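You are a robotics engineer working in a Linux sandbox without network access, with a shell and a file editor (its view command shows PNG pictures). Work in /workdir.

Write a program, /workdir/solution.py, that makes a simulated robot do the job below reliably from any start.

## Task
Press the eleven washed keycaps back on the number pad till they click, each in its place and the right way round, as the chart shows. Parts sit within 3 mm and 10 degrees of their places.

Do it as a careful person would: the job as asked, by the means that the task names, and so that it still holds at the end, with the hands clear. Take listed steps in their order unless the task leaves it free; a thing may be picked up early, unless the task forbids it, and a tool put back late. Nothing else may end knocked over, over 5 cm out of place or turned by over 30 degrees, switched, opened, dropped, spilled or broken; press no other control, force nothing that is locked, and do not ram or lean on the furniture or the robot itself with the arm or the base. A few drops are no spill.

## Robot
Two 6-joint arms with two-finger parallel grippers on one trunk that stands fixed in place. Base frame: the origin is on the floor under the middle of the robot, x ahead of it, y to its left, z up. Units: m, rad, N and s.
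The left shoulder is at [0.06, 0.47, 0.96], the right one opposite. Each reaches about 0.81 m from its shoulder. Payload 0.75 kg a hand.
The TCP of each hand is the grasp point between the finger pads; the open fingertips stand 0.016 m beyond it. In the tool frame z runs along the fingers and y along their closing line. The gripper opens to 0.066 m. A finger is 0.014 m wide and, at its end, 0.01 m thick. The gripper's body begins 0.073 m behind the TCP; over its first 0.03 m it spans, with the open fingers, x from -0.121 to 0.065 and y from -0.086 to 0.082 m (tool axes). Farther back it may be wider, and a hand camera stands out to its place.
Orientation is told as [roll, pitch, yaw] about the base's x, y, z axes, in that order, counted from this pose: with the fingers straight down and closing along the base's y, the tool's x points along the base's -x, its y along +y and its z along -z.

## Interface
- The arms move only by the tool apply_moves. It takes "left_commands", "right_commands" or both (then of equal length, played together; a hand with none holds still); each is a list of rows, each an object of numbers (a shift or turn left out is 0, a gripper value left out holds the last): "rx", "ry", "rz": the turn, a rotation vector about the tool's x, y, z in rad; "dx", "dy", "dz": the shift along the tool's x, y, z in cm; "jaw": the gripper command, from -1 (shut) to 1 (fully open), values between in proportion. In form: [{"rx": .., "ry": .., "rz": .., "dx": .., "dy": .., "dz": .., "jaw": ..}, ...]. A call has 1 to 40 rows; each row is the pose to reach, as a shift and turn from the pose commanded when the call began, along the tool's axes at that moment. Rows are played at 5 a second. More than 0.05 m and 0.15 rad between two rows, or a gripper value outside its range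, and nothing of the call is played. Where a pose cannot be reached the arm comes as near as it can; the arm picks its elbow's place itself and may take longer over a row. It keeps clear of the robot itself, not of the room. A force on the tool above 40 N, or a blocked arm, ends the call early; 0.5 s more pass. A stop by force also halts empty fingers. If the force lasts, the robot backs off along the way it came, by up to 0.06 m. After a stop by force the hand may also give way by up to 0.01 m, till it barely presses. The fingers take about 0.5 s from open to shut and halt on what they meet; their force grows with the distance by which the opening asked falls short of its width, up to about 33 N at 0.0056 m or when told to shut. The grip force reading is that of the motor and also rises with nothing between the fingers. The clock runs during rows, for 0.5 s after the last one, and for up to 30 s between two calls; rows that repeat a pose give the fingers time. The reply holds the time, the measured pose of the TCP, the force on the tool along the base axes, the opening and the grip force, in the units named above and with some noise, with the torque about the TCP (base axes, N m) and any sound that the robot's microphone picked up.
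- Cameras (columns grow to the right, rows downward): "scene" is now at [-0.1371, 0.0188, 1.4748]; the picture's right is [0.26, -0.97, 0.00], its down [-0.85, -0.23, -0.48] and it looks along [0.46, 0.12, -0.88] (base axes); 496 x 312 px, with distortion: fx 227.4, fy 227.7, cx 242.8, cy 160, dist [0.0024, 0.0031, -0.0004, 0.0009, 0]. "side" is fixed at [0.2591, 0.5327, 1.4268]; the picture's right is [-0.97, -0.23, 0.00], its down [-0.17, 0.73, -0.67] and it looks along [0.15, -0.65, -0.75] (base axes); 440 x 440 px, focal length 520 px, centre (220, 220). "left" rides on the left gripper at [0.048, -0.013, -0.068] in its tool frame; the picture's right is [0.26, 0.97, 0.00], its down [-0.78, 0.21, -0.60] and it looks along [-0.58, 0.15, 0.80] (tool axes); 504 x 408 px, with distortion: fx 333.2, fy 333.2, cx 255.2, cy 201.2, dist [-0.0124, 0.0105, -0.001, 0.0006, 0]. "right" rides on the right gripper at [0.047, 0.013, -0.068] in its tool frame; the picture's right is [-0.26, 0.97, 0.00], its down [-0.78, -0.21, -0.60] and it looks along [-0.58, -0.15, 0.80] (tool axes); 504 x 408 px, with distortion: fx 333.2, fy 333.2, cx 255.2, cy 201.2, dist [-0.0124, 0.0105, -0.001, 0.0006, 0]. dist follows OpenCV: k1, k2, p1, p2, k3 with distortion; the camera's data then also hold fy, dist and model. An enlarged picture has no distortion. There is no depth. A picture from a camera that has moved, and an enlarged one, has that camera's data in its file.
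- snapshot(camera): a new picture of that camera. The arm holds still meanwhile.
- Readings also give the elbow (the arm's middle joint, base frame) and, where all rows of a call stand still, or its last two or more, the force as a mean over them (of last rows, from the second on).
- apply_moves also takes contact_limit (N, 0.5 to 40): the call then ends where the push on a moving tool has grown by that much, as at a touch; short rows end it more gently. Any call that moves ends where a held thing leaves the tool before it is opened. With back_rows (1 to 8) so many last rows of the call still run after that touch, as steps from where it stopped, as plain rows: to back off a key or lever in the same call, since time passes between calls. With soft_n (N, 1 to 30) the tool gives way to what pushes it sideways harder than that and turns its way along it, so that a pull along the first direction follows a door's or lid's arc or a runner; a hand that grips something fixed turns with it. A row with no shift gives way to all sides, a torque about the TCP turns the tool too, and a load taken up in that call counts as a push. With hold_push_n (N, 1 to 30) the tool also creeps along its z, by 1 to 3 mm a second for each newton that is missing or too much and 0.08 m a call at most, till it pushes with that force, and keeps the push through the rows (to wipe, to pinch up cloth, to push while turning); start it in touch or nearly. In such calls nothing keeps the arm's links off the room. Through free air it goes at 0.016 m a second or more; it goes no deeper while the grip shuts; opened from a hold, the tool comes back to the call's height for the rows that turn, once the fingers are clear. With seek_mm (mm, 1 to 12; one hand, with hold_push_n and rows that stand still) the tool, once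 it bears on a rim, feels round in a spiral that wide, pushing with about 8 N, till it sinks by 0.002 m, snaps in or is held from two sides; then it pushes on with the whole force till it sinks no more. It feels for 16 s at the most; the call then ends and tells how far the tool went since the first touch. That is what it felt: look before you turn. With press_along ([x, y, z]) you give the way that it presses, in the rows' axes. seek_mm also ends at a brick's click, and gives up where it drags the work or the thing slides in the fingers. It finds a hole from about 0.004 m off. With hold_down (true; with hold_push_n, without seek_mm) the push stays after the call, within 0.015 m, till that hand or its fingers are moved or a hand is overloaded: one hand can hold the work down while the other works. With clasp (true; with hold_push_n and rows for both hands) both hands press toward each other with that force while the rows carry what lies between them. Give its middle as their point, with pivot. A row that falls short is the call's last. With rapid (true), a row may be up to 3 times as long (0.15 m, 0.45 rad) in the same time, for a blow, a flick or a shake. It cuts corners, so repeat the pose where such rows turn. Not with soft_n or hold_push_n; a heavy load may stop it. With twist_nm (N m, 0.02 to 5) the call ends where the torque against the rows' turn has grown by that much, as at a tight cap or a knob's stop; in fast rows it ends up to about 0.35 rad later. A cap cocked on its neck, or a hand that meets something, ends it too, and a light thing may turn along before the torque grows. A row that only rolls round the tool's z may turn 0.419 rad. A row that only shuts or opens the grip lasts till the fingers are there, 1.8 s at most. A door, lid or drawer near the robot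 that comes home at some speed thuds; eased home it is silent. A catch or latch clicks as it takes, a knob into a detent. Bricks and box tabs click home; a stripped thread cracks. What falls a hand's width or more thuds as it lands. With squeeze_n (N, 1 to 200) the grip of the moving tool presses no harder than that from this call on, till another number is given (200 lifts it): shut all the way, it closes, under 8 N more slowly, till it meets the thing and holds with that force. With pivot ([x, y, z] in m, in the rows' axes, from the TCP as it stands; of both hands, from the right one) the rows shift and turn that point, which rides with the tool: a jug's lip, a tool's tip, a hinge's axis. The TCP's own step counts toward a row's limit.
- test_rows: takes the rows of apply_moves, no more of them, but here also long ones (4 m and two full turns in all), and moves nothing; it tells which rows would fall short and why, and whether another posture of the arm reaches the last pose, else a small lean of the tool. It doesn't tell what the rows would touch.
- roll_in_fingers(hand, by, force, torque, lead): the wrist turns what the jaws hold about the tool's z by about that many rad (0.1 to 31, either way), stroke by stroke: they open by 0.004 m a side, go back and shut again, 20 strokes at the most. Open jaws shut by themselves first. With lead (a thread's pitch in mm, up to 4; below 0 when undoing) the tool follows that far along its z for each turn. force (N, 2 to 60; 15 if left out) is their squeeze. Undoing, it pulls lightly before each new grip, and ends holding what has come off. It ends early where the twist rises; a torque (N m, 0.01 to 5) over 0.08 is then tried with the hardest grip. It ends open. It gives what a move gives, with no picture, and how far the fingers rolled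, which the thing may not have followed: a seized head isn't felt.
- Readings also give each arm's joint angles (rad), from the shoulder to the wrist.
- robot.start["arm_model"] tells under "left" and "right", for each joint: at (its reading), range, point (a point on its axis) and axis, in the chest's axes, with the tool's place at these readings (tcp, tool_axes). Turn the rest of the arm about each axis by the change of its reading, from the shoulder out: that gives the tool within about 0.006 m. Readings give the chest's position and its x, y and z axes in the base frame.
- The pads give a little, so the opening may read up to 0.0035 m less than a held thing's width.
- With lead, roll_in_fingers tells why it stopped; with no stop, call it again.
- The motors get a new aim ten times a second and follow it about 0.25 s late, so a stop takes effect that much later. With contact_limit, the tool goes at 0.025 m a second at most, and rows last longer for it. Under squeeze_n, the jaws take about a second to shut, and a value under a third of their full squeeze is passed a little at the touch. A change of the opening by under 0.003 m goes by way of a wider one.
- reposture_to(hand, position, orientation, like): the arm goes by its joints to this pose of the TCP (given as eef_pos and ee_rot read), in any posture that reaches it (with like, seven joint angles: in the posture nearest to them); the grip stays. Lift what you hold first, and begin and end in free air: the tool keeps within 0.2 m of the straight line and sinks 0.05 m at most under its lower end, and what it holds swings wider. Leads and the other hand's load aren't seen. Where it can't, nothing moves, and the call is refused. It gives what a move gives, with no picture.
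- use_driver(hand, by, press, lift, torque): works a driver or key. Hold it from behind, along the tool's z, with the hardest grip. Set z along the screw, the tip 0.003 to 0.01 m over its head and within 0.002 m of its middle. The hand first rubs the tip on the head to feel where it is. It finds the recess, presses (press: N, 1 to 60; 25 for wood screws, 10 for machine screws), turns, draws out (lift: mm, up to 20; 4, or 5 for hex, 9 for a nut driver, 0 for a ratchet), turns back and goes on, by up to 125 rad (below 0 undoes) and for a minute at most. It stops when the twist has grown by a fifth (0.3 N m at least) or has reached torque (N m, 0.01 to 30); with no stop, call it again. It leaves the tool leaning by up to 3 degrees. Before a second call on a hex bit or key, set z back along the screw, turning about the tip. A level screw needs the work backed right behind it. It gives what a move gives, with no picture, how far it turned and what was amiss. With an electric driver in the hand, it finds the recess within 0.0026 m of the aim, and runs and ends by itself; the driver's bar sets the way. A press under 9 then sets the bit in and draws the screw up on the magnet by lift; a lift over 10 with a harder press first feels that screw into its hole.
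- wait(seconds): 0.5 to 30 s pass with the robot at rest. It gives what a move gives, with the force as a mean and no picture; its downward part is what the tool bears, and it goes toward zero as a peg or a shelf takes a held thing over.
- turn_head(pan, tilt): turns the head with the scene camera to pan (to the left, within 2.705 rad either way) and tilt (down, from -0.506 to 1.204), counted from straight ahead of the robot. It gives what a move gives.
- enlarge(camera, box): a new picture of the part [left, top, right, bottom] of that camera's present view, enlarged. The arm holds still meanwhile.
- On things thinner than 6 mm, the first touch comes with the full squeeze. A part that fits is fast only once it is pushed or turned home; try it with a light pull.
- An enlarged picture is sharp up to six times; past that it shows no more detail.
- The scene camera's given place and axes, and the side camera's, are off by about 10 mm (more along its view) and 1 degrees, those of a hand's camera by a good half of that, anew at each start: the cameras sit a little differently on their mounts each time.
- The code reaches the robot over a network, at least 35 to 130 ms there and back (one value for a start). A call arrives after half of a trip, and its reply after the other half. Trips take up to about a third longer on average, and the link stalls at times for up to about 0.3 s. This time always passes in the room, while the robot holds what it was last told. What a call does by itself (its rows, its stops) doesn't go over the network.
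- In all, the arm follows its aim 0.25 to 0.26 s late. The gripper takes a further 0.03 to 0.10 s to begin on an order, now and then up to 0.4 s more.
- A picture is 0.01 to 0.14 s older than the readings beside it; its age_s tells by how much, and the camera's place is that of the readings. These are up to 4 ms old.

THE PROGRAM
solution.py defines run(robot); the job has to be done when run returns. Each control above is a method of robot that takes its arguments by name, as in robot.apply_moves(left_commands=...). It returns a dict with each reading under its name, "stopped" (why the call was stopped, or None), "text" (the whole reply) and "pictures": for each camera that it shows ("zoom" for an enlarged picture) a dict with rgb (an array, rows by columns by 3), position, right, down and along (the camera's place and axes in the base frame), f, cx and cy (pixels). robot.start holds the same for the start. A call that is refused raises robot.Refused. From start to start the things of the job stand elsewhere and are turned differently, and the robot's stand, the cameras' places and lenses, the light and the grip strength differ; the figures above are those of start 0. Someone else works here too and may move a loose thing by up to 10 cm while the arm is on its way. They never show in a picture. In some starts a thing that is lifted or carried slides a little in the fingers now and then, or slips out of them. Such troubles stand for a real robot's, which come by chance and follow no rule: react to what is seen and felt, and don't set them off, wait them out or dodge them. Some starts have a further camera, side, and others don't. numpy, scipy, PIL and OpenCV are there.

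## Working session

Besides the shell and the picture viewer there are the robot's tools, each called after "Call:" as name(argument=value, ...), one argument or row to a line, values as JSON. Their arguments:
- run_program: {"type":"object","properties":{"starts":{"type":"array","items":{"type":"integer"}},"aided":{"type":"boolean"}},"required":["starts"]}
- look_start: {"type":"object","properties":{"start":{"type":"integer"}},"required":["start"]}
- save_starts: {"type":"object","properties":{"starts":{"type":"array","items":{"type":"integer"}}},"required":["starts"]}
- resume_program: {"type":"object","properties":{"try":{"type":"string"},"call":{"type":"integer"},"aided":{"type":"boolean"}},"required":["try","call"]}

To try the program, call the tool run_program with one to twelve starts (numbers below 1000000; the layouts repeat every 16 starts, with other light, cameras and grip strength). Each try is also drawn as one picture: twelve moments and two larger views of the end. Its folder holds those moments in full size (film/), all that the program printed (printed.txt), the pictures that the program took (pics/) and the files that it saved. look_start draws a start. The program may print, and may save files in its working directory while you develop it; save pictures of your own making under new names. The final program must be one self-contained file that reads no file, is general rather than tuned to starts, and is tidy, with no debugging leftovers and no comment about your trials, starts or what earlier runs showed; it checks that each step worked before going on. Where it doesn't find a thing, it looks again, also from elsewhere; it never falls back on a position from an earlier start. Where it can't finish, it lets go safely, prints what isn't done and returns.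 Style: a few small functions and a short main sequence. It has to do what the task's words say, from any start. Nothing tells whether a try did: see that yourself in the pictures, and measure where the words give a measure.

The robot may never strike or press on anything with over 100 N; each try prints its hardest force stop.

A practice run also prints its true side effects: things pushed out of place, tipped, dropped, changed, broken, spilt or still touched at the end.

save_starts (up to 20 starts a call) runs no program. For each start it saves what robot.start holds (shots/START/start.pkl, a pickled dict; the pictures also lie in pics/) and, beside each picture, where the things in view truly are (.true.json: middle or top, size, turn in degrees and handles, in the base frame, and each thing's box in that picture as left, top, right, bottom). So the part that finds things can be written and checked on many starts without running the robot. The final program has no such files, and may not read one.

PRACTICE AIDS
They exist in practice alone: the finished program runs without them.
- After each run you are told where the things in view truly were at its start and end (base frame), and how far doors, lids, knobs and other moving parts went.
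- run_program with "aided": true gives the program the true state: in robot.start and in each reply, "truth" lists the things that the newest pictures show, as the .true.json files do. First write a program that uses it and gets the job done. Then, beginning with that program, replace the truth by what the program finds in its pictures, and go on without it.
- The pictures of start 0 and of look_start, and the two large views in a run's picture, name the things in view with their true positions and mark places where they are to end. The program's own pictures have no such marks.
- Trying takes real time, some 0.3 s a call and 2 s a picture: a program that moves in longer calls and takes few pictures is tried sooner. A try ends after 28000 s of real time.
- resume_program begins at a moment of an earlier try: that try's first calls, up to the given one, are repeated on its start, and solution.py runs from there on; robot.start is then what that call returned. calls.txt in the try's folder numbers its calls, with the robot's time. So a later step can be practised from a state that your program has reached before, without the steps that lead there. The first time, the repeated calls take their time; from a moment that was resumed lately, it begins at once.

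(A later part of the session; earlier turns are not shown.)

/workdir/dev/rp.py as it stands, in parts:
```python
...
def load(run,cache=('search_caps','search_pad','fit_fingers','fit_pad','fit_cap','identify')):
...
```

```bash
cd /workdir && cat runs/020_start12/printed.txt | head -120; cat dev/replay.py
```

```text
   8 #5 pad [496.53  -5.62 765.1 ]
  43 #20 right fingers [ 3.84 -0.73  2.19] errors [-0.53  1.82 -1.54  0.34  0.97 -2.61] bench 728.4
  79 #37 left fingers [ 7.83  0.64 -3.97] errors [ 0.82  1.02  0.41 -4.13 -0.36 -1.49] bench 729.7
 167 #70 found True []
 167 #70 == 0 right cost 1.2 yaw -180 lean -23  at [ 530. -122.] 
 187 #80   held yaw -180 lean -22 roll -0 xy [-5.7  0. ] low -8.4 w 15.8 n2
 201 #91   let go yaw -180 lean -22 roll -0 xy [-5.7 -0. ] low -8.2 from xyz [ 0.1 -0.1  4.1] rot [ 0. -0. -0.] elbow 0.96 n3
 207 #96   lies xyz [-0.3  0.7  1.3] rot [-0.  0. -1.] ([461.0, 14.0, 764.0], 0, -100.0, 0.77)
 218 #102   click n3 F [2.2, 1.7, 11.7]
 218 #102 == . left cost 1.4 yaw 0 lean -23 rol at [470. 223.] 
 238 #113   held yaw -0 lean -24 roll -1 xy [ 7.7 -0. ] low -7.5 w 15.1 n2
 279 #140   SETBACK . the cap does not come to rest over its stem n13 ([455.0, -15.0, 769.0], 1, -99.0, 0.775)
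 286 #143   let go yaw 10 lean -43 roll -1 xy [9.5 0.5] low -7.4 from xyz [-52.5 -57.  -16.2] rot [  1.   3. -29.] elbow 1.32 n1
 289 #145 == . right cost 1.0 yaw -180 lean -16  at [402.  49.] 
 331 #168   held yaw -180 lean -16 roll 1 xy [-5.5  0.1] low -7.5 w 15.1 n10
 348 #180   let go yaw -180 lean -20 roll -1 xy [-5.6  0.1] low -6.7 from xyz [-0.  -1.   4.4] rot [-0. -3. -0.] elbow 1.06 n5
 353 #185   lies xyz [-0.1  0.3  1.5] rot [ 0. -0. -0.] ([455.0, -13.0, 764.0], 0, -100.0, 0.77)
 362 #190   click n2 F [-0.6, -1.2, 10.1]
 362 #190 == 4 right cost 2.3 yaw -180 lean -30  at [ 370. -122.] 
 376 #199   held yaw -179 lean -30 roll -2 xy [-5.7  0. ] low -8.3 w 15.0 n3
 386 #208   let go yaw -179 lean -30 roll -2 xy [-6.   0.1] low -8.4 from xyz [-0.4  0.7  4.5] rot [0. 0. 0.] elbow 0.92 n2
 392 #213   lies xyz [ 0.1 -0.3  1.5] rot [-0.  1.  0.] ([498.0, 18.0, 764.0], 0, -100.0, 0.77)
 401 #218   click n2 F [3.1, 3.3, 12.4]
 401 #218 == 5 left cost 4.4 yaw 0 lean -23 rol at [399. -18.] 
 440 #240   held yaw 1 lean -23 roll -0 xy [ 5.5 -0. ] low -7.3 w 15.0 n9
 488 #270   SETBACK 5 the cap does not come to rest over its stem n16 ([489.0, -3.0, 767.0], 1, -98.0, 0.773)
 505 #277   let go yaw 7 lean -28 roll -0 xy [7.  0.2] low -8.3 from xyz [-69.8 -69.4 -14.9] rot [  0.  -2. -28.] elbow 1.30 n5
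 508 #279 == 5 right cost 1.7 yaw -180 lean -30  at [429.  82.] 
 541 #296   held yaw 180 lean -30 roll -1 xy [-4.9  0.2] low -7.2 w 15.0 n8
 569 #315   let go yaw -179 lean -32 roll 0 xy [-4.8  0.1] low -6.8 from xyz [-0.4 -0.8  6.2] rot [-0. -0.  0.] elbow 1.08 n10
 575 #320   lies xyz [-0.1 -0.1  1.4] rot [-0. -0.  7.] ([490.0, -2.0, 764.0], 0, -92.0, 0.77)
 583 #324   click n2 F [-2.4, -3.1, 5.1]
 583 #324 == 6 right cost 2.6 yaw -180 lean -16  at [ 452. -187.] 
 597 #333   held yaw -180 lean -16 roll -0 xy [-5.9  0.2] low -8.8 w 15.8 n3
 613 #345   let go yaw -180 lean -15 roll -0 xy [-5.9  0.1] low -8.5 from xyz [-0.6  0.8  4.1] rot [-0.  1. -0.] elbow 0.83 n5
 620 #350   lies xyz [ 0.2 -0.2  1.4] rot [0. 0. 2.] ([486.0, -21.0, 764.0], 0, -96.0, 0.77)
 626 #353   click n1 F [-0.6, -1.6, 6.2]
 626 #353 == 8 left cost 4.0 yaw 0 lean -30 rol at [511. 152.] 
 645 #364   held yaw -0 lean -30 roll -0 xy [ 4.8 -0.1] low -7.2 w 15.4 n2
 678 #386   SETBACK 8 the cap does not come to rest over its stem n8 ([506.0, -7.0, 775.0], 0, -98.0, 0.781)
 686 #389   let go yaw -3 lean -29 roll 9 xy [ 5.3 -0.3] low -10.0 from xyz [-88.2  31.2 -14.8] rot [-8. -2.  7.] elbow 0.91 n1
 689 #391 == 8 left cost 1.9 yaw 90 lean -30 ro at [547.  80.] 
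 704 #400   held yaw 90 lean -30 roll -1 xy [-0.   4.7] low -7.2 w 15.1 n2
 729 #418   let go yaw 89 lean -28 roll 0 xy [0.1 4.5] low -6.8 from xyz [ 0.2 -0.   5.1] rot [0. 0. 0.] elbow 0.82 n9
 735 #423   lies xyz [ 0.2 -0.   1.4] rot [ 0. -0.  0.] ([508.0, -4.0, 764.0], 0, -98.0, 0.77)
 744 #428   click n2 F [2.2, 1.1, 12.3]
 744 #428 == 2 right cost 2.8 yaw 0 lean 16 roll at [ 503. -179.] 
 763 #439   held yaw 1 lean 15 roll 0 xy [-4.6 -0.1] low -7.3 w 15.6 n2
 777 #449   let go yaw 0 lean 15 roll 0 xy [-4.5 -0.2] low -7.4 from xyz [ 0.2 -0.9  9.7] rot [-0. -0. -0.] elbow 0.80 n2
 783 #454   lies xyz [-0.2  0.2  1.7] rot [-0.  1.  0.] ([470.0, 1.0, 764.0], 0, -98.0, 0.77)
 788 #457   click n1 F [-5.1, -6.3, 7.0]
 788 #457 == 7 right cost 4.8 yaw 0 lean 23 roll at [403. -73.] 
 804 #466   held yaw 0 lean 23 roll 1 xy [-4.2  0.2] low -7.9 w 16.4 n2
 815 #473   SETBACK 7 out of reach n2 ([510.0, 14.0, 770.0], 4, -100.0, 0.777)
 838 #481   let go yaw -0 lean 22 roll -3 xy [-4.2  0.2] low -7.8 from xyz [112.1  27.5 -15.7] rot [  3.  -1. -82.] elbow 1.24 n4
 841 #483 == 7 right cost 2.5 yaw -180 lean -30  at [ 518. -100.] 
 861 #494   held yaw 180 lean -30 roll 0 xy [-5.   0.2] low -7.8 w 15.2 n4
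 881 #509   let go yaw 178 lean -31 roll 4 xy [-5.7  0.4] low -8.9 from xyz [0.  0.5 9.2] rot [ 0. -0.  0.] elbow 0.69 n5
 888 #514   lies xyz [ 0.3 -0.2  1.5] rot [0. 0. 0.] ([510.0, 15.0, 764.0], 0, -98.0, 0.77)
 893 #517   click n1 F [5.6, 4.0, 7.3]
 893 #517 == 9 left cost 5.7 yaw 0 lean -40 rol at [591. 131.] 
 916 #529   held yaw 1 lean -40 roll -0 xy [4.3 0.1] low -7.2 w 14.9 n3
 951 #551   SETBACK 9 out of reach n13 ([505.0, -25.0, 771.0], 30, -97.0, 0.781)
 962 #555   let go yaw 0 lean -8 roll -0 xy [5.  0.1] low -5.8 from xyz [-89.4 -86.  -14.9] rot [  2.   8. -22.] elbow 1.15 n2
 965 #557 == 9 right cost 2.1 yaw -180 lean -30  at [426.  82.] 
 986 #568   held yaw 179 lean -30 roll 1 xy [-6.1  0.2] low -6.8 w 14.9 n2
1000 #579   let go yaw 179 lean -30 roll 1 xy [-6.3  0.2] low -6.8 from xyz [-0.6  0.3  7.2] rot [-0.  0. -0.] elbow 1.05 n4
1006 #584   lies xyz [ 0.  -0.3  1.3] rot [0. 0. 0.] ([505.0, -23.0, 764.0], 0, -97.0, 0.77)
1017 #590   click n3 F [-1.6, -1.2, 12.0]
1017 #590 == 1 left cost 1.5 yaw 90 lean -16 ro at [480.  82.] 
1045 #605   held yaw 91 lean -16 roll 0 xy [0.  7.2] low -7.7 w 15.3 n6
1065 #619   let go yaw 91 lean -17 roll 0 xy [-0.   7.6] low -8.0 from xyz [ 0.  -0.3  9.4] rot [-0. -0. -0.] elbow 0.89 n7
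1071 #624   lies xyz [0.1 0.3 1.2] rot [ 0. -0. -0.] ([473.0, 20.0, 764.0], 0, -98.0, 0.77)
1077 #627   click n1 F [-2.9, 6.2, 6.9]
1077 #627 == 3 left cost 2.2 yaw 90 lean -30 ro at [422. 211.] 
1092 #637   held yaw 91 lean -30 roll -0 xy [-0.1  5.9] low -7.4 w 15.2 n4
1107 #648   let go yaw 91 lean -30 roll 0 xy [-0.1  6. ] low -7.4 from xyz [-0.8 -0.4  7.8] rot [0. 0. 0.] elbow 0.97 n4
1113 #653   lies xyz [0.2 0.1 1.4] rot [0. 0. 0.] ([467.0, -18.0, 764.0], 0, -98.0, 0.77)
1122 #657   click n2 F [-0.9, 2.0, 5.8]
1128 #659 done []
calls 659 pictures 223 cpu 136
import pickle,sys
class Refused(Exception): pass
class Done(BaseException): pass
class Fake:
    Refused=Refused
    def __init__(s,run,check=False):
        s.start,s.log=pickle.load(open(f'runs/{run}/log.pkl','rb')); s.i=0
    def __getattr__(s,name):
        def call(**k):
            if s.i>=len(s.log): raise Done
            n,kk,r=s.log[s.i]; s.i+=1
            if n!=name: print('DIVERGED at',s.i,n,name); raise Done
            return r
        return call
```

```bash
cd /workdir && grep -v '^ *[0-9]* #' out/h6_12.txt | sed -n 1,75p | cut -c1-200
```

```text
        lower #75 r [ 0.6  0.1 -0.8] [ 0.   0.1 -0. ] [0.9, -0.4, -1.0] w 26.9 trim [ 0. -2.  3. -1. -1.  2.] q [ 0.75  0.9   1.15 -0.44  0.9   1.31]
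        lower #77 r [ 0.5 -0.2 -0.4] [-0.1 -0.1  0.2] [3.2, 2.1, -0.6] w 26.9 trim [ 1. -2.  2. -0.  1. -0.] q [ 0.75  0.92  1.16 -0.45  0.86  1.33]
      aim #84 yaw -180 lean -22 roll -0 xy [-5.7 -0. ] low -8.2 goal xyz [ 0.  -0.   4.9] rot [ 0.  0. -0.] miss xyz [-0.8 -2.2 17.2] rot [-0. -0.  0.]
        lower #85 r [-0.7 -0.7 -1.7] [-0.1  0.2 -0.2] [4.2, 3.9, -0.7] w 15.8 trim [ 1. -3.  2.  0.  1.  1.] q [ 0.82  0.97  0.96  0.26  0.86 -0.67]
      aim #87 yaw -180 lean -22 roll -0 xy [-5.7 -0. ] low -8.2 goal xyz [ 0.  -0.   4.9] rot [ 0. -0.  0.] miss xyz [-0.  -0.7  3.8] rot [-0. -0.  0.]
        lower #88 r [-2.5  0.5 -1.7] [-0.1  0.3  0.2] [-1.0, -0.5, 0.9] w 15.7 trim [-1. -3.  1.  1. -0. -2.] q [ 0.83  0.98  0.96  0.26  0.86 -0.65]
        lower #89 r [-0.1 -0.6 -1.1] [ 0.   0.4 -0. ] [-0.1, 0.0, -0.9] w 15.8 trim [-1. -4.  3.  3. -2. -3.] q [ 0.82  0.99  0.96  0.25  0.86 -0.66]
      aim #91 yaw -180 lean -22 roll -0 xy [-5.7 -0. ] low -8.2 goal xyz [-0.  -0.   4.9] rot [ 0. -0.  0.] miss xyz [ 0.2 -0.1 -0.8] rot [-0. -0. -0.]
        lower #97 r [-1.5 -2.9 -4.8] [-0.5  0.6  0.1] [-2.9, -3.3, -1.2] w 0.0 trim [-0. -6.  2.  3. -3. -2.] q [ 0.82  0.97  0.98  0.27  0.86 -0.68]
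        lower #98 r [-0.1 -1.5 -3.4] [-0.   0.2  0. ] [-0.2, 0.2, -1.5] w 0.0 trim [-0. -7.  0.  3. -3. -2.] q [ 0.82  0.96  0.98  0.27  0.85 -0.67]
        lower #99 r [-0.1 -0.9 -0.5] [-0.1  0.2 -0.1] [1.4, 0.4, -0.9] w 0.0 trim [ 0. -7.  1.  3. -4. -1.] q [ 0.82  0.96  0.98  0.27  0.86 -0.68]
        lower #108 l [ 0.4  0.2 -0.5] [-0.1  0.4 -0.1] [2.9, -1.7, -0.8] w 26.8 trim [ 2.  1. -3. -2.  4.  1.] q [ 0.62  0.89  1.16 -0.17  1.41  2.61]
        lower #110 l [-0.5  0.3  0.4] [-0.2 -0.5 -0.1] [-3.2, 2.3, -0.5] w 26.8 trim [ 1. -1.  1. -2.  1.  0.] q [ 0.62  0.93  1.14 -0.18  1.41  2.62]
      aim #117 yaw 0 lean -24 roll -1 xy [8.  0.1] low -7.5 goal xyz [-0.   0.   5.1] rot [ 0. -0. -0.] miss xyz [ 2.2 -3.  15.7] rot [-0.  1. -1.]
        lower #118 l [-1.8  1.6 -3.7] [ 0.4  0.6 -0. ] [-3.9, 4.2, 0.3] w 15.4 trim [ 1. -3.  1.  1. -1. -1.] q [ 0.76  1.04  0.83  0.49  1.06 -1.12]
      aim #120 yaw 0 lean -24 roll -1 xy [8.1 0.1] low -7.5 goal xyz [ 0.  -0.   4.8] rot [-0.  0.  0.] miss xyz [ 0.1 -2.9  2.6] rot [-1.  0. -0.]
        lower #121 l [ 0.4  2.1 -2.5] [0.3 0.5 0. ] [-1.4, 2.5, 0.2] w 15.6 trim [ 1. -5.  3.  3. -4. -2.] q [ 0.76  1.05  0.83  0.49  1.05 -1.12]
        lower #122 l [ 0.8  1.4 -2.5] [0.3 0.  0. ] [-1.5, 2.0, -0.2] w 15.5 trim [ 2. -7.  5.  2. -6. -0.] q [ 0.76  1.05  0.83  0.5   1.05 -1.12]
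        lower #123 l [-0.3  1.3 -2.4] [-0.1  0.1 -0.1] [3.3, -2.9, -0.4] w 15.9 trim [ 2. -7.  3.  2. -4.  1.] q [ 0.76  1.04  0.85  0.5   1.03 -1.12]
        lower #124 l [-1.4  1.4 -2.3] [ 0.3  0.3 -0.1] [3.4, -2.9, -1.5] w 16.0 trim [ 2. -7.  1.  2. -4.  1.] q [ 0.76  1.04  0.85  0.49  1.04 -1.12]
        lower #125 l [-0.3  0.2  1.4] [-0.2 -0.1  0.1] [2.4, -2.2, -0.6] w 16.0 trim [ 2. -5. -1.  2. -2.  2.] q [ 0.76  1.03  0.85  0.5   1.03 -1.12]
      aim #127 yaw 10 lean -27 roll -2 xy [9.2 0.2] low -7.2 goal xyz [-0.  -0.   5.1] rot [-0. -0. -0.] miss xyz [1.7 1.6 1. ] rot [ 1.  4. -9.]
        lower #128 l [-1.5  0.5 -3.4] [ 0.2  0.4 -0.2] [0.2, -1.4, -1.1] w 16.0 trim [ 2. -7. -0.  3. -2. -1.] q [ 0.76  0.98  1.    0.57  0.89 -1.05]
        lower #129 l [-0.2 -1.   1. ] [-0.  -0.1  0. ] [2.0, -2.6, -0.7] w 16.0 trim [ 1. -7. -0.  3. -2. -1.] q [ 0.76  0.97  1.    0.57  0.89 -1.05]
      aim #131 yaw 11 lean -36 roll -1 xy [9.4 0.6] low -7.3 goal xyz [0.  0.  4.7] rot [-0.  0.  0.] miss xyz [ 0.7 -1.8  4.1] rot [-2.  8. -2.]
        lower #132 l [ 1.3 -0.4  0.1] [-0.2 -0.  -0.2] [2.6, -0.7, -0.7] w 16.0 trim [ 1. -8.  3.  4. -2. -4.] q [ 0.73  0.92  1.16  0.82  0.72 -1.28]
        lower #133 l [-0.9  1.1  0.4] [ 0.1  0.1 -0. ] [-2.1, 1.0, -1.2] w 16.0 trim [ 1. -6.  0.  5. -2. -4.] q [ 0.73  0.92  1.17  0.82  0.73 -1.28]
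        lower #134 l [ 0.1 -0.7  2.5] [ 0.  -0.2  0.2] [1.7, -1.7, -0.3] w 16.0 trim [ 1. -5.  1.  4. -3. -3.] q [ 0.73  0.92  1.16  0.82  0.73 -1.29]
        lower #135 l [-0.6 -0.6  2.1] [ 0.  -0.2  0.1] [1.0, -0.5, -0.8] w 16.0 trim [ 1. -4. -0.  3. -3. -2.] q [ 0.73  0.92  1.17  0.82  0.72 -1.29]
      aim #137 yaw 10 lean -42 roll -1 xy [9.5 0.6] low -7.4 goal xyz [0.  0.  4.9] rot [-0.  0. -0.] miss xyz [ 1.9 -0.8  3.7] rot [-1.  4.  1.]
        lower #138 l [ 1.4 -0.2  0.6] [-0.4 -0.1  0.1] [1.8, -1.5, -0.8] w 15.9 trim [ 1. -3. -1.  2.  0.  0.] q [ 0.71  0.91  1.22  0.99  0.7  -1.47]
      aim #140 yaw 10 lean -43 roll -1 xy [9.5 0.5] low -7.4 goal xyz [0.  0.  5.1] rot [-0.  0. -0.] miss xyz [1.7 1.1 1.9] rot [0. 1. 1.]
        lower #143 l [ 1.3  0.1 -0.3] [0.  0.2 0.1] [-0.5, 1.8, -0.8] w 15.9 trim [ 2. -5.  2.  4. -1. -1.] q [ 0.63  0.9   1.32  0.93  1.   -1.94]
        lower #151 r [0.3 1.6 0.7] [-0.2 -0.4  0.1] [4.5, 6.2, -1.0] w 27.2 trim [ 0. -7.  0.  2. -2. -1.] q [ 1.    1.01  0.91 -0.05  0.91  0.18]
        lower #153 r [-0.6  0.6  1.7] [-0.1 -0.   0. ] [1.0, 1.0, -0.2] w 27.2 trim [ 0. -6.  0.  1. -2. -1.] q [ 1.    1.04  0.91 -0.05  0.9   0.18]
        lower #154 r [0.4 0.3 2.1] [-0.1 -0.  -0.2] [-1.5, -2.9, -0.6] w 27.2 trim [ 0. -5.  1.  1. -4.  1.] q [ 1.    1.04  0.9  -0.05  0.9   0.18]
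        lower #155 r [0.6 0.9 1.5] [-0.   0.1 -0.2] [-1.1, -2.3, -0.1] w 27.2 trim [ 0. -6.  3.  0. -6.  2.] q [ 1.    1.04  0.89 -0.05  0.91  0.18]
        lower #156 r [-0.8  0.2 -1.5] [-0.1  0.1  0.2] [-0.7, -1.1, -0.7] w 27.2 trim [ 0. -7.  3.  0. -5.  1.] q [ 1.    1.04  0.9  -0.05  0.89  0.19]
        lower #157 r [-1.   0.7 -0.1] [0.1 0.3 0.2] [1.3, 1.6, -2.2] w 27.2 trim [-0. -8.  5.  0. -7. -0.] q [ 1.    1.04  0.89 -0.05  0.91  0.19]
        lower #162 r [-0.3  0.4 -1.7] [-0.1  0.1  0.2] [2.5, 3.0, -2.7] w 27.5 trim [ -1. -10.   7.  -0.  -8.  -1.] q [ 1.    1.03  0.92 -0.05  0.89  0.21]
        lower #163 r [ 0.  -2.4 -2.8] [ 0.2  0.2 -0. ] [2.3, 2.1, -1.8] w 27.5 trim [-0. -9.  5.  1. -6. -1.] q [ 1.    1.03  0.94 -0.06  0.88  0.21]
        lower #164 r [-0.1 -0.7  1.7] [-0.1  0.   0.2] [0.7, -0.3, 0.1] w 27.5 trim [ 0. -8.  4.  0. -6. -1.] q [ 1.    1.02  0.93 -0.05  0.89  0.21]
        lower #165 r [-0.7 -1.1  0.7] [-0.1  0.3 -0.1] [-1.9, -2.7, -1.0] w 27.5 trim [ 0. -7.  2. -1. -7. -0.] q [ 1.    1.02  0.93 -0.05  0.89  0.2 ]
      aim #171 yaw -179 lean -18 roll -0 xy [-5.8  0. ] low -6.7 goal xyz [-0.   0.   5.1] rot [-0. -0.  0.] miss xyz [ 5.4  0.  15.6] rot [-0. -2. -1.]
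        lower #172 r [1.1 0.4 2. ] [ 0.1 -0.1 -0.2] [-1.7, -1.3, -0.4] w 15.0 trim [ 1. -6.  4. -1. -8.  1.] q [ 0.81  0.92  1.03  0.21  0.91 -0.65]
      aim #174 yaw -180 lean -18 roll -1 xy [-5.6  0.1] low -6.8 goal xyz [0. 0. 5.] rot [-0. -0.  0.] miss xyz [-2.   1.5  7.1] rot [-1.  0.  1.]
        lower #175 r [1.1 0.8 0.3] [ 0.2 -0.3 -0.1] [3.4, 2.9, -1.0] w 15.0 trim [ 1. -6.  4. -1. -6.  1.] q [ 0.82  0.92  1.06  0.19  0.87 -0.63]
        lower #176 r [0.6 1.4 1.2] [ 0.3 -0.3  0.2] [-0.6, -0.5, 0.1] w 15.0 trim [ 0. -6.  4.  0. -5. -1.] q [ 0.82  0.92  1.06  0.19  0.87 -0.62]
        lower #177 r [-1.1  1.2 -0.7] [0.1 0.  0.1] [0.1, 0.6, -1.0] w 15.0 trim [-1. -6.  4.  1. -4. -2.] q [ 0.82  0.92  1.06  0.19  0.87 -0.62]
        lower #178 r [-0.4 -0.  -0.7] [ 0.1  0.2 -0.1] [-0.1, -0.4, -0.1] w 15.0 trim [-1. -7.  4.  2. -4. -3.] q [ 0.82  0.92  1.06  0.19  0.88 -0.62]
      aim #180 yaw -180 lean -20 roll -1 xy [-5.6  0.1] low -6.7 goal xyz [0.  0.  5.1] rot [-0. -0.  0.] miss xyz [ 0.6 -1.  -0.7] rot [ 0. -3. -0.]
        lower #186 r [-1.1 -2.5 -0.8] [-0.1  0.4 -0.1] [-4.2, -4.2, -1.4] w 0.0 trim [-1. -5.  2.  3. -4. -3.] q [ 0.82  0.93  1.01  0.18  0.96 -0.61]
        lower #187 r [ 0.4 -0.6 -2.3] [0.1 0.1 0. ] [0.1, -0.2, -0.9] w 0.0 trim [-1. -6.  2.  3. -3. -3.] q [ 0.82  0.94  1.    0.18  0.95 -0.61]
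        lower #193 r [2.  0.6 0.8] [ 0.4  0.3 -0.3] [-1.2, -0.9, -0.8] w 26.8 trim [-0. -6.  2.  3. -2. -1.] q [ 0.64  0.79  1.41  0.5   1.2  -2.22]
        lower #195 r [2.5 1.  1.8] [ 0.4  0.4 -0.3] [2.9, 2.1, -1.5] w 26.8 trim [-0. -5.  3.  4. -0. -1.] q [ 0.64  0.83  1.4   0.51  1.18 -2.23]
        lower #196 r [-0.5 -0.3  0.7] [-0.1  0.1 -0.2] [-3.0, -1.4, -0.3] w 26.8 trim [-1. -4.  2.  5. -1. -1.] q [ 0.64  0.83  1.41  0.5   1.18 -2.23]
      aim #202 yaw -179 lean -30 roll -3 xy [-5.9  0.1] low -8.4 goal xyz [-0. -0.  5.] rot [ 0. -0.  0.] miss xyz [ 1.1 -0.4 20.7] rot [-0. -0.  0.]
        lower #203 r [-2.3 -0.6  0.4] [-0.4  0.4  0. ] [-3.8, -2.9, 0.4] w 15.0 trim [-1. -3.  2.  5. -3. -1.] q [ 0.77  1.01  0.93  0.37  0.77 -0.79]
      aim #205 yaw -179 lean -30 roll -3 xy [-6.   0.1] low -8.4 goal xyz [-0.  -0.   4.9] rot [ 0. -0.  0.] miss xyz [ 0.1 -1.6  5.8] rot [-0. -0.  0.]
        lower #206 r [ 0.4 -0.2 -0.7] [-0.  0.  0.] [2.4, 2.6, 0.0] w 15.0 trim [-1. -4.  3.  5. -3. -1.] q [ 0.77  1.02  0.92  0.37  0.75 -0.79]
      aim #208 yaw -179 lean -30 roll -2 xy [-6.   0.1] low -8.4 goal xyz [ 0. -0.  5.] rot [ 0. -0.  0.] miss xyz [-0.4  0.7 -0.5] rot [0. 0. 0.]
        lower #214 r [-1.6 -1.  -1. ] [-0.2  0.3  0.1] [-5.3, -5.4, 0.2] w 0.3 trim [-1. -3.  1.  5. -4. -1.] q [ 0.75  1.02  0.89  0.4   0.82 -0.8 ]
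        lower #215 r [ 0.5 -0.5 -0.2] [ 0.1  0.1 -0. ] [-2.0, -0.1, 0.0] w 0.3 trim [-1. -3.  1.  6. -4. -1.] q [ 0.75  1.02  0.89  0.4   0.81 -0.8 ]
        lower #224 l [-1.8 -0.8  1.6] [-0.1  0.5 -0.2] [-5.0, 6.9, 0.1] w 26.5 trim [ 1. -4.  4.  1. -4. -1.] q [ 1.08  1.15  0.63 -0.34  1.37  1.7 ]
        lower #226 l [-1.9  2.  -5.1] [-0.5  0.3  0.1] [-0.5, 0.7, -1.8] w 26.5 trim [ 2. -6.  2. -0. -3. -1.] q [ 1.08  1.18  0.65 -0.34  1.34  1.72]
        lower #227 l [-0.6 -0.6 -2.7] [0.1 0.2 0. ] [0.8, -2.1, -1.3] w 26.5 trim [ 1. -7.  2. -1. -1. -1.] q [ 1.08  1.18  0.64 -0.35  1.34  1.72]
        lower #228 l [-0.3  1.3 -0.1] [-0.2  0.1 -0.1] [-3.0, 6.0, 0.8] w 26.5 trim [ 2. -6.  0. -1. -2. -2.] q [ 1.08  1.17  0.64 -0.35  1.34  1.72]
        lower #233 l [-1.5 -0.5 -3.5] [-0.1  0.1  0.4] [3.7, -7.2, -1.7] w 26.9 trim [ 1. -8.  1. -2. -1. -1.] q [ 1.08  1.17  0.65 -0.35  1.33  1.71]
        lower #234 l [-1.  -0.  -3.2] [0.  0.1 0.3] [4.5, -9.5, -2.6] w 26.9 trim [ 1. -9. -1. -2.  1. -0.] q [ 1.08  1.17  0.66 -0.35  1.33  1.71]
        lower #235 l [-1.1 -1.2  1.6] [ 0.   0.2 -0.1] [2.5, -5.0, -1.3] w 26.9 trim [ 1. -9.  1. -3. -0. -0.] q [ 1.08  1.17  0.65 -0.35  1.34  1.71]
        lower #236 l [-0.2 -0.6  4.6] [-0.1 -0.  -0.4] [-5.1, 7.6, 0.1] w 26.9 trim [ 0. -8.  3. -4. -2. -1.] q [ 1.08  1.16  0.65 -0.35  1.35  1.72]
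        lower #237 l [0.3 0.2 0.6] [0.  0.1 0. ] [1.3, -2.7, 0.0] w 26.9 trim [ 1. -7.  2. -4. -2. -1.] q [ 1.08  1.16  0.66 -0.35  1.33  1.71]
      aim #244 yaw 1 lean -23 roll -1 xy [ 5.5 -0.1] low -7.2 goal xyz [0. 0. 5.] rot [ 0. -0.  0.] miss xyz [-0.7 -1.5 21.4] rot [1. 0. 0.]
        lower #245 l [2.1 0.6 3. ] [-0.2  0.4  0.1] [1.3, -2.0, 0.4] w 14.9 trim [ 1. -9.  5. -1. -5. -3.] q [ 0.7   1.17  0.54  0.44  1.22 -1.09]
      aim #247 yaw 1 lean -23 roll -0 xy [ 5.5 -0.1] low -7.2 goal xyz [ 0.  -0.   4.8] rot [0. 0. 0.] miss xyz [1.1 0.8 7.4] rot [ 0.  0. -0.]
```

```bash
cd /workdir && grep -n "" out/h6_4.txt | grep -v '^[0-9]*: *[0-9]* #.*\(lies\|click\)' | awk '/== 4/{f=1} f{print} /SETBACK 4/{exit}' | cut -c1-190 | sed 's/  */ /g' | head -40
```

```text
56: 317 #164 == 4 left cost 0.0 yaw -180 lean 0 ro at [279. -7.] 
57: lower #167 l [0.8 0.4 0.8] [-0.1 0.1 0.1] [-0.5, 1.6, -0.7] w 27.1 trim [-3. -2. 1. 4. 1. -2.] q [ 1.16 0.84 1.23 -0.02 1.03 -0.34]
58: lower #169 l [-0.9 0.7 -1.5] [ 0.2 0.3 -0.1] [-0.9, 2.3, -0.6] w 27.1 trim [-3. -4. 1. 3. 0. -2.] q [ 1.16 0.87 1.23 -0.01 1. -0.34]
59: lower #170 l [ 0.5 -0.3 -0.1] [-0.1 0. -0.1] [0.6, -2.3, 0.4] w 27.1 trim [-3. -4. 2. 4. -0. -3.] q [ 1.16 0.87 1.23 -0.02 1. -0.33]
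60: 329 #173 held yaw 180 lean -0 roll -0 xy [0.7 0.2] low -8.2 w 16.3 n3
61: aim #177 yaw 180 lean 0 roll -0 xy [0.8 0.2] low -8.2 goal xyz [0. 0. 5.] rot [-0. 0. -0.] miss xyz [-1.5 0.7 19.2] rot [-0. 0. 0.]
62: lower #178 l [-0.3 0.3 0.2] [ 0. -0.2 -0. ] [1.4, -1.9, -0.5] w 16.4 trim [-3. -4. 3. 5. -2. -4.] q [ 0.93 0.79 1.28 -0.02 1.04 2.46]
63: aim #180 yaw 180 lean 1 roll -0 xy [0.9 0.2] low -8.2 goal xyz [0. 0. 5.1] rot [-0. -0. 0.] miss xyz [-0.9 1.6 5.1] rot [ 0. -0. 0.]
64: lower #181 l [0. 0. 0.1] [-0. 0.1 0. ] [-0.6, 0.7, -0.5] w 16.4 trim [-3. -4. 2. 4. -1. -3.] q [ 0.92 0.8 1.28 -0.01 1.02 2.45]
65: aim #183 yaw 180 lean 0 roll -0 xy [0.8 0.2] low -8.1 goal xyz [-0. -0. 5.] rot [-0. 0. 0.] miss xyz [-0.9 2. 0.4] rot [-0. -1. -0.]
66: lower #184 l [-0.4 0.9 0.3] [-0.1 -0.1 0.1] [-1.2, 1.8, -0.9] w 16.4 trim [-3. -3. 2. 4. -2. -3.] q [ 0.93 0.8 1.28 -0.01 1.04 2.46]
67: aim #186 yaw 180 lean 0 roll -0 xy [0.8 0.2] low -8.2 goal xyz [0. 0. 5.1] rot [-0. 0. -0.] miss xyz [-2. 1.6 0.2] rot [-0. 0. -0.]
68: lower #187 l [ 0.4 -1.2 -0.4] [0.1 0.1 0. ] [1.7, -2.8, -2.1] w 16.4 trim [-3. -4. 2. 4. -1. -3.] q [ 0.93 0.8 1.27 -0.01 1.03 2.46]
69: aim #189 yaw 180 lean 1 roll -0 xy [0.8 0.2] low -8.2 goal xyz [ 0. -0. 5.] rot [-0. 0. 0.] miss xyz [ 0.2 2.2 -0.5] rot [-0. -0. 0.]
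70: lower #190 l [ 0.4 0. -0.6] [ 0. -0. 0.] [-0.2, -0.7, -0.7] w 16.4 trim [-3. -4. 3. 4. -1. -2.] q [ 0.93 0.8 1.28 -0.01 1.03 2.46]
71: aim #192 yaw 180 lean 1 roll -0 xy [0.8 0.2] low -8.2 goal xyz [ 0. -0. 4.9] rot [-0. 0. 0.] miss xyz [-0.5 1.9 -0.8] rot [-0. -0. -0.]
72: 351 #192 SETBACK 4 the cap does not come to rest over its stem n5 ([381.0, 55.0, 767.0], 1, -92.0, 0.773)
```

```bash
cd /workdir && cat runs/020_start4/printed.txt | cut -c1-170 | grep -v 'click n'
```

```text
   8 #5 pad [395.08  29.73 771.53]
  46 #21 right fingers [ 0.13 -6.23 -1.05] errors [-1.43  0.36 -0.01  3.26 -0.73 -0.59] bench 735.3
  83 #39 left fingers [-6.16 -1.77  1.24] errors [-1.29  0.21  0.26  0.87  1.42 -1.68] bench 735.2
 132 #58 found True []
 132 #58 == 0 right cost 1.2 yaw 90 lean 0 roll at [451. -87.] 
 165 #76   held yaw 90 lean -1 roll -1 xy [ 0.4 -1.8] low -8.0 w 34.9 n6
 167 #77   SETBACK 0 stopped in row 7 (right hand): the held thing left the tool; the commanded pose is now the measured one n0 ([462.0, -110.0, 746.0], 0, 122.0, 0.751)
 186 #83   let go yaw 90 lean -1 roll -1 xy [ 0.4 -1.8] low -8.0 from xyz [108.6 102.  -15. ] rot [  0.   2. -89.] elbow 1.00 n1
 188 #85 == 0 right cost 0.8 yaw 0 lean 0 roll  at [440. -59.] 
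 202 #89   SETBACK 0 it is not where it was n0 ([462.0, -110.0, 746.0], 0, 122.0, 0.751)
 209 #92 found True []
 209 #92 == 0 right cost 1.8 yaw -180 lean -30  at [ 461. -105.] 
 242 #112   held yaw 179 lean -30 roll 0 xy [-5.3  0.1] low -7.8 w 15.5 n9
 255 #122   let go yaw 179 lean -30 roll 0 xy [-5.5  0.1] low -7.7 from xyz [0.7 0.2 4.3] rot [-0.  0.  0.] elbow 1.39 n2
 261 #127   lies xyz [-0.4  0.   1.3] rot [ 0. -0.  0.] ([342.0, 45.0, 764.0], 0, -91.0, 0.77)
 267 #131 == . left cost 0.0 yaw 0 lean 0 roll  at [386. 206.] 
 289 #143   held yaw -0 lean -1 roll -0 xy [-0.9 -0.1] low -9.5 w 16.2 n3
 305 #155   let go yaw -0 lean -0 roll 1 xy [-1.3 -0. ] low -9.3 from xyz [-0.1  0.3  4. ] rot [-0. -0.  1.] elbow 1.24 n5
 311 #160   lies xyz [ 0.  -0.1  1.4] rot [-0.  0.  1.] ([339.0, 18.0, 764.0], 0, -91.0, 0.77)
 317 #164 == 4 left cost 0.0 yaw -180 lean 0 ro at [279.  -7.] 
 329 #173   held yaw 180 lean -0 roll -0 xy [0.7 0.2] low -8.2 w 16.3 n3
 351 #192   SETBACK 4 the cap does not come to rest over its stem n5 ([381.0, 55.0, 767.0], 1, -92.0, 0.773)
 361 #196   let go yaw 180 lean 1 roll -0 xy [0.8 0.2] low -8.2 from xyz [-60.6   0.  -15.2] rot [  0.   0. -88.] elbow 1.53 n1
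 364 #198 == 4 left cost 0.0 yaw 0 lean 0 roll  at [379. 120.] 
 384 #209   held yaw -1 lean 1 roll -1 xy [-0.7 -0.2] low -8.0 w 16.0 n4
 403 #228   let go yaw -0 lean 0 roll -0 xy [-0.7 -0.1] low -7.6 from xyz [-1.6  0.2  4. ] rot [ 0. -0. -0.] elbow 1.26 n5
 409 #233   lies xyz [0.3 0.  1.3] rot [ 0. -1.  0.] ([379.0, 55.0, 764.0], 0, -92.0, 0.77)
 415 #237 == 5 left cost 1.2 yaw -180 lean 16 r at [269. 140.] 
 426 #245   held yaw 179 lean 15 roll -2 xy [5.1 0.2] low -7.9 w 16.3 n2
 452 #264   let go yaw 178 lean 15 roll -3 xy [4.9 0.3] low -8.8 from xyz [-1.4  0.8  5.2] rot [-0.  0.  0.] elbow 1.45 n5
 460 #269   lies xyz [-0.1 -0.3  1.2] rot [-1. -1.  1.] ([378.0, 36.0, 764.0], 0, -92.0, 0.77)
 467 #273 == 6 right cost 0.5 yaw 0 lean 0 roll  at [322. -93.] 
 489 #284   held yaw -0 lean 0 roll -0 xy [-1.7 -0.3] low -7.8 w 16.2 n2
 491 #285   SETBACK 6 stopped in row 4 (right hand): the held thing left the tool; the commanded pose is now the measured one n0 ([324.0, -97.0, 746.0], 0, -176.0, 0.751)
 499 #290 found True []
 499 #290 == 6 right cost 0.5 yaw 0 lean 0 roll  at [323. -93.] 
 516 #299   held yaw -1 lean 0 roll -0 xy [-2.  -0.3] low -7.9 w 15.9 n2
 519 #300   SETBACK 6 stopped in row 7 (right hand): the held thing left the tool; the commanded pose is now the measured one n0 ([332.0, -131.0, 746.0], 0, -152.0, 0.751
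 527 #305 found True []
 527 #305 == 6 right cost 0.6 yaw -180 lean 0 ro at [ 330. -126.] 
 541 #313   held yaw 180 lean 0 roll -2 xy [-0.6  0.1] low -8.9 w 16.2 n2
 555 #324   let go yaw 180 lean -1 roll -2 xy [-0.8  0.2] low -9.1 from xyz [-0.1 -0.1  3.3] rot [-0. -1. -0.] elbow 0.76 n4
 561 #329   lies xyz [ 0.4 -0.3  1.3] rot [-0. -0.  0.] ([378.0, 15.0, 764.0], 0, -92.0, 0.77)
 568 #333 == 8 left cost 0.0 yaw -90 lean 0 rol at [429. 152.] 
 592 #345   held yaw -90 lean 0 roll 3 xy [0.  0.1] low -9.4 w 16.1 n3
 619 #367   SETBACK 8 the cap does not come to rest over its stem n9 ([398.0, 36.0, 768.0], 0, -92.0, 0.773)
 635 #372   let go yaw -90 lean 0 roll 11 xy [-0.2  0.3] low -9.9 from xyz [-79.6  13.1 -14. ] rot [  18.    1. -178.] elbow 1.41 n2
 638 #374 == 8 left cost 0.0 yaw 90 lean 0 roll at [409. 120.] 
 654 #383   held yaw 90 lean -1 roll 0 xy [ 0.  -0.7] low -8.2 w 16.0 n2
 682 #400   let go yaw 90 lean -0 roll 10 xy [-0.2 -0.2] low -10.4 from xyz [ 0.1 -0.9  3.6] rot [ 0. -0.  0.] elbow 0.84 n7
 689 #405   lies xyz [-0.1 -0.1  1. ] rot [ 0. -0. -0.] ([398.0, 35.0, 764.0], 0, -92.0, 0.77)
 696 #409 == 2 right cost 0.9 yaw -90 lean 0 rol at [400. -96.] 
 718 #421   held yaw -90 lean 0 roll 0 xy [-0.1  0.4] low -8.2 w 16.1 n3
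 724 #425   SETBACK 2 out of reach n1 ([360.0, 34.0, 783.0], 11, -91.0, 0.791)
 728 #426   SETBACK 2 stopped in row 6 (right hand): the held thing left the tool; the commanded pose is now the measured one n0 ([360.0, 28.0, 763.0], 42, -92.0, 0.773)
 743 #434   lies False ([360.0, 28.0, 763.0], 42, -92.0, 0.773)
 966 #523 found False ['2']
 966 #523   SETBACK 2 the cap is nowhere to be seen n0 ([360.0, 28.0, 763.0], 42, -92.0, 0.773)
calls 523 pictures 191 cpu 154
```

```bash
cd /workdir && cat > dev/m1.py <<'E'
import pickle,sys,numpy as np
G={}; exec(open('runs/020_start4/solution.py').read(),G); inv=np.linalg.inv
np.set_printoptions(precision=2,suppress=True,linewidth=200)
from scipy.spatial.transform import Rotation
for run in ('020_start4','020_start12'):
    start,log=pickle.load(open(f'runs/{run}/log.pkl','rb'))
    def read(r,s): return G['frame'](Rotation.from_euler('xyz',r[s+'_ee_rot']).as_matrix()@G['DOWN'],1000*np.array(r[s+'_eef_pos']))
    for s in ('left','right'):
        m0=inv(read(start,s))@G['camera_pose'](start['pictures'][s]); last=start; D=[]; E=[]
        for n,k,r in log:
            if 't' in r:
                last=r
                if s in r.get('pictures',{}): E.append(G['untwist'](inv(read(r,s))@G['camera_pose'](r['pictures'][s])@inv(m0)))
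            elif k['camera']==s:
                D.append(G['untwist'](inv(read(last,s))@G['camera_pose'](r['pictures']['zoom'])@inv(m0)))
        D=np.array(D)*[1e3,1e3,1e3,1,1,1]
        print(run,s,'m0',m0[:3,3],'mean',D.mean(0),'sd',D.std(0),len(D),len(E))
print(start['left_eef_pos'],start['left_ee_rot'],start['pictures']['left']['position'],start['pictures']['left']['right'])
print(log[-1][2].keys())
E
python3 dev/m1.py
```

```text
020_start4 left m0 [ 47.23 -11.04 -68.11] mean [-1.16 -0.99  0.18  0.46 -1.29 -0.07] sd [1.79 2.14 0.65 1.03 1.05 0.24] 120 0
020_start4 right m0 [ 46.98  12.58 -67.57] mean [-2.68  1.69  0.53  0.68 -0.2   0.1 ] sd [1.45 1.3  0.63 0.41 0.44 0.18] 71 0
020_start12 left m0 [ 49.   -12.94 -68.05] mean [-0.16 -1.24 -0.67 -1.11 -0.56 -0.15] sd [1.19 1.47 0.81 0.9  0.86 0.59] 107 0
020_start12 right m0 [ 47.42  12.89 -67.54] mean [-1.93 -1.07  0.04 -0.25  0.09  0.06] sd [1.19 1.65 0.96 0.48 0.4  0.33] 116 0
[0.3212, 0.1478, 1.0348] [0.017, 0.014, -0.004] [0.27 0.13 1.1 ] [-0.25  0.97  0.02]
dict_keys(['stopped', 'text', 't', 'left_eef_pos', 'left_ee_rot', 'left_ft_force', 'left_torque', 'left_width', 'left_finger_force', 'left_joint angles', 'left_elbow', 'right_eef_pos', 'right_ee_rot', 'right_ft_force', 'right_torque', 'right_width', 'right_finger_force', 'right_joint angles', 'right_elbow', "left joints allow a turn about the tool's z of", 'chest position', 'chest axes', 'head pan, tilt', 'truth', 'pictures'])
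```

```bash
cd /workdir && cat > dev/m1.py <<'E'
import pickle,sys,numpy as np
G={}; exec(open('runs/020_start4/solution.py').read(),G); inv=np.linalg.inv
np.set_printoptions(precision=2,suppress=True,linewidth=200)
from scipy.spatial.transform import Rotation
for run in ('020_start4','020_start12'):
    start,log=pickle.load(open(f'runs/{run}/log.pkl','rb'))
    def read(r,s): return G['frame'](Rotation.from_euler('xyz',r[s+'_ee_rot']).as_matrix()@G['DOWN'],1000*np.array(r[s+'_eef_pos']))
    for s in ('left','right'):
        last=start; P=[(read(start,s),G['camera_pose'](start['pictures'][s]))]; first=True
        for n,k,r in log:
            if 't' in r: last=r; first=True
            elif k['camera']==s and first:
                P.append((read(last,s),G['camera_pose'](r['pictures']['zoom']))); first=False
        # camera position = read position + R m + b
        A=np.vstack([np.c_[a[:3,:3],np.eye(3)] for a,c in P]); y=np.concatenate([(c-a)[:3,3] for a,c in P])
        x=np.linalg.lstsq(A,y,rcond=None)[0]; res=(y-A@x).reshape(-1,3)
        print(run,s,'m',x[:3],'b',x[3:],'sd',res.std(0),'first',res[0],'median abs',np.median(abs(res),0))
        rot=np.array([Rotation.from_matrix(a[:3,:3].T@c[:3,:3]@(P[0][0][:3,:3].T@P[0][1][:3,:3]).T).as_rotvec() for a,c in P])*1e3
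        print('   rot',rot.mean(0),rot.std(0))
print(start['text'][:1500])
E
python3 dev/m1.py
```

```text
020_start4 left m [ 47.54 -12.6  -67.83] b [0.24 1.64 0.24] sd [0.18 0.16 0.16] first [ 0.08 -0.08  0.06] median abs [0.11 0.12 0.09]
   rot [-0.99 -1.11  0.23] [1.7  1.8  0.62]
020_start4 right m [ 47.58  12.61 -67.74] b [ 0.67 -0.08 -0.14] sd [0.17 0.18 0.14] first [-0.07  0.06 -0.04] median abs [0.12 0.09 0.1 ]
   rot [-2.5   1.61  0.53] [1.5  1.32 0.61]
020_start12 left m [ 47.59 -12.64 -67.8 ] b [-1.53 -0.38  0.27] sd [0.19 0.18 0.35] first [0.13 0.09 0.  ] median abs [0.15 0.09 0.13]
   rot [-0.16 -1.03 -0.58] [1.28 1.42 0.8 ]
020_start12 right m [ 47.52  12.63 -67.88] b [-0.09  0.66 -0.28] sd [0.23 0.25 0.3 ] first [ 0.18 -0.41 -0.07] median abs [0.16 0.16 0.14]
   rot [-1.96 -0.87 -0.06] [1.06 1.42 0.87]
t: 0.0
left_eef_pos: [0.3212, 0.1478, 1.0348]
left_ee_rot: [0.017, 0.014, -0.004]
left_ft_force: [-0.2, 0.2, 0.2]
left_torque: [0.01, -0.01, -0.04]
left_width: 0.0659
left_finger_force: 0.2
left_joint angles: [0.888, 0.204, 0.0, 1.389, 0.0, 1.569, 0.883]
left_elbow: [0.1354, 0.3768, 1.2428]
right_eef_pos: [0.3712, -0.1893, 1.0059]
right_ee_rot: [-0.014, 0.016, 0.005]
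right_ft_force: [-0.7, 0.0, 0.5]
right_torque: [0.0, -0.02, -0.02]
right_width: 0.066
right_finger_force: 0.0
right_joint angles: [0.733, 0.227, 0.0, 1.457, 0.0, 1.482, 0.728]
right_elbow: [0.1524, -0.3842, 1.238]
chest position: [0.0001, 0.0, 0.9599]
chest axes: [[1.0, 0.0, 0.0], [0.0, 1.0, 0.0], [0.0, 0.0, 1.0]]
head pan, tilt: [-0.037, 0.883]
```

```bash
cd /workdir && awk '/== 8/{f=1} f{print}' out/h6_4.txt | grep -v 'lies\|click' | sed 's/trim.*//; s/goal xyz.*miss/miss/; s/  */ /g' | cut -c1-130 | head -70
```

```text
 568 #333 == 8 left cost 0.0 yaw -90 lean 0 rol at [429. 152.] 
 lower #339 l [ 0. -0.7 0.9] [-0. 0.1 -0. ] [-0.1, 0.6, -0.7] w 27.0 
 lower #341 l [0.2 0. 1.1] [0.1 0. 0. ] [0.5, -0.6, -0.5] w 27.0 
 lower #342 l [ 0.1 -0.3 -0.4] [0.1 0.3 0. ] [0.2, -0.3, -0.6] w 27.0 
 592 #345 held yaw -90 lean 0 roll 3 xy [0. 0.1] low -9.4 w 16.1 n3
 aim #348 yaw -91 lean -1 roll 11 xy [ 0.1 -0.5] low -11.0 miss xyz [-2.4 -1.5 16.3] rot [ 1. 8. -0.]
 lower #349 l [-0.2 -0.4 -2. ] [-0. -0. -0.1] [2.2, -3.0, -1.6] w 15.8 
 aim #351 yaw -90 lean -0 roll 11 xy [-0. -0.1] low -10.4 miss xyz [-2.3 -0.5 2.7] rot [-1. 0. -0.]
 lower #352 l [-0.9 1.3 -0.9] [ 0.4 -0.3 0.1] [-0.8, 2.2, -0.4] w 15.8 
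 lower #353 l [-0.7 1.1 -0.5] [ 0.4 -0.1 -0.1] [-1.5, 2.2, -0.4] w 15.8 
 lower #354 l [ 0. -0.9 0.4] [-0.3 0. -0. ] [2.4, -2.0, -0.5] w 15.8 
 aim #356 yaw -90 lean -0 roll 11 xy [-0.2 0.2] low -10.1 miss xyz [-1.7 0.2 0.3] rot [-0. -1. -0.]
 lower #357 l [0.4 0.7 0.7] [ 0. -0. 0.1] [-1.5, 2.1, -1.0] w 15.8 
 aim #359 yaw -90 lean -0 roll 11 xy [-0.2 0.2] low -10.0 miss xyz [-3.7 0.8 0.4] rot [-0. -0. -0.]
 lower #360 l [ 0.7 -2. 0.9] [-0.3 0.2 0.1] [2.8, -5.1, -0.8] w 15.8 
 lower #361 l [1.3 0. 0.5] [-0. 0. -0.] [2.5, -3.1, -1.1] w 15.8 
 aim #363 yaw -90 lean -0 roll 11 xy [-0.2 0.2] low -10.0 miss xyz [-2.3 1.8 0.6] rot [ 0. -0. 0.]
 lower #364 l [0. 1.6 0.3] [ 0.2 -0.1 0.2] [-1.1, 2.5, -0.1] w 15.8 
 lower #365 l [ 0.7 -0.4 -0.1] [-0. 0. 0.1] [0.9, -1.9, -0.8] w 15.8 
 aim #367 yaw -90 lean 0 roll 11 xy [-0.2 0.3] low -9.9 miss xyz [-2.3 0.9 -0.3] rot [-0. -0. -0.]
 619 #367 SETBACK 8 the cap does not come to rest over its stem n9 ([398.0, 36.0, 768.0], 0, -92.0, 0.773)
 lower #371 l [-1.2 0.4 1.6] [-0. 0.1 0.1] [0.2, 1.2, -0.3] w 15.8 
 lower #372 l [ 1.1 -1.6 1. ] [ 0.4 -0.2 0.2] [2.1, -1.7, -0.9] w 15.8 
 635 #372 let go yaw -90 lean 0 roll 11 xy [-0.2 0.3] low -9.9 from xyz [-79.6 13.1 -14. ] rot [ 18. 1. -178.] elbow 1.41 n2
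 638 #374 == 8 left cost 0.0 yaw 90 lean 0 roll at [409. 120.] 
 lower #378 l [ 1.6 -0.7 -0. ] [-0.2 0.3 -0.2] [2.4, -1.5, -1.6] w 27.0 
 lower #380 l [ 0.9 -0.7 0.2] [-0.2 0. -0. ] [2.1, -2.5, -1.6] w 27.0 
 654 #383 held yaw 90 lean -1 roll 0 xy [ 0. -0.7] low -8.2 w 16.0 n2
 aim #387 yaw 90 lean -1 roll 9 xy [-0.1 -0.4] low -10.2 miss xyz [-0. -1.6 17.5] rot [ 0. -8. -0.]
 lower #388 l [-1.7 0.4 0.7] [-0.1 0.3 -0. ] [-3.5, 5.4, -0.1] w 16.1 
 aim #390 yaw 90 lean -0 roll 10 xy [-0.2 -0.4] low -10.5 miss xyz [-0. -1.3 5.9] rot [ 0. -1. -0.]
 lower #391 l [-1.3 0.9 -2.1] [-0.2 0.3 -0.1] [-2.2, 3.9, -0.5] w 16.1 
 lower #392 l [-0.6 1.1 -2.7] [-0.4 0.3 -0. ] [-2.1, 3.4, -0.4] w 16.1 
 lower #393 l [-0.5 0.9 -2.8] [-0.3 0.2 0.4] [-0.7, 2.3, 0.1] w 16.1 
 lower #394 l [ 0.1 -0.3 -0.8] [-0. 0.1 -0.1] [-2.7, 4.0, -0.4] w 16.0 
 aim #396 yaw 90 lean -1 roll 9 xy [-0.2 -0.2] low -10.3 miss xyz [ 0.5 -1.2 -0.8] rot [-1. 0. -0.]
 lower #397 l [-0.1 -0.5 -2.3] [-0. -0.1 0.3] [3.6, -6.4, -1.6] w 16.0 
 lower #398 l [-1.1 0. -1.7] [ 0.1 0.1 -0.3] [-2.4, 1.9, -1.3] w 16.0 
 aim #400 yaw 90 lean -0 roll 10 xy [-0.2 -0.2] low -10.4 miss xyz [ 0.2 -0.9 -1.6] rot [ 0. -0. -0.]
 682 #400 let go yaw 90 lean -0 roll 10 xy [-0.2 -0.2] low -10.4 from xyz [ 0.1 -0.9 3.6] rot [ 0. -0. 0.] elbow 0.84 n7
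 lower #406 l [ 0.6 -0.4 2.4] [ 0.1 -0.3 -0. ] [-0.8, 0.1, -0.1] w 0.0 
 696 #409 == 2 right cost 0.9 yaw -90 lean 0 rol at [400. -96.] 
 lower #415 r [1.5 0.6 2.4] [ 0.1 -0.2 -0.2] [1.4, 2.3, -0.5] w 26.8 
 lower #417 r [0.6 1. 1.7] [-0.1 -0.2 -0.2] [1.7, 1.8, -0.2] w 26.8 
 lower #418 r [ 0.3 0.8 -0.1] [ 0.1 -0.2 0.4] [2.4, 2.8, -0.6] w 26.8 
 718 #421 held yaw -90 lean 0 roll 0 xy [-0.1 0.4] low -8.2 w 16.1 n3
 aim #425 yaw -90 lean -0 roll 11 xy [-0.3 0.1] low -10.2 miss xyz [ 1.2 0.8 16.1] rot [ 0. 10. 1.]
 724 #425 SETBACK 2 out of reach n1 ([360.0, 34.0, 783.0], 11, -91.0, 0.791)
 728 #426 SETBACK 2 stopped in row 6 (right hand): the held thing left the tool; the commanded pose is now the measured one n0 ([3
 966 #523 found False ['2']
 966 #523 SETBACK 2 the cap is nowhere to be seen n0 ([360.0, 28.0, 763.0], 42, -92.0, 0.773)
```

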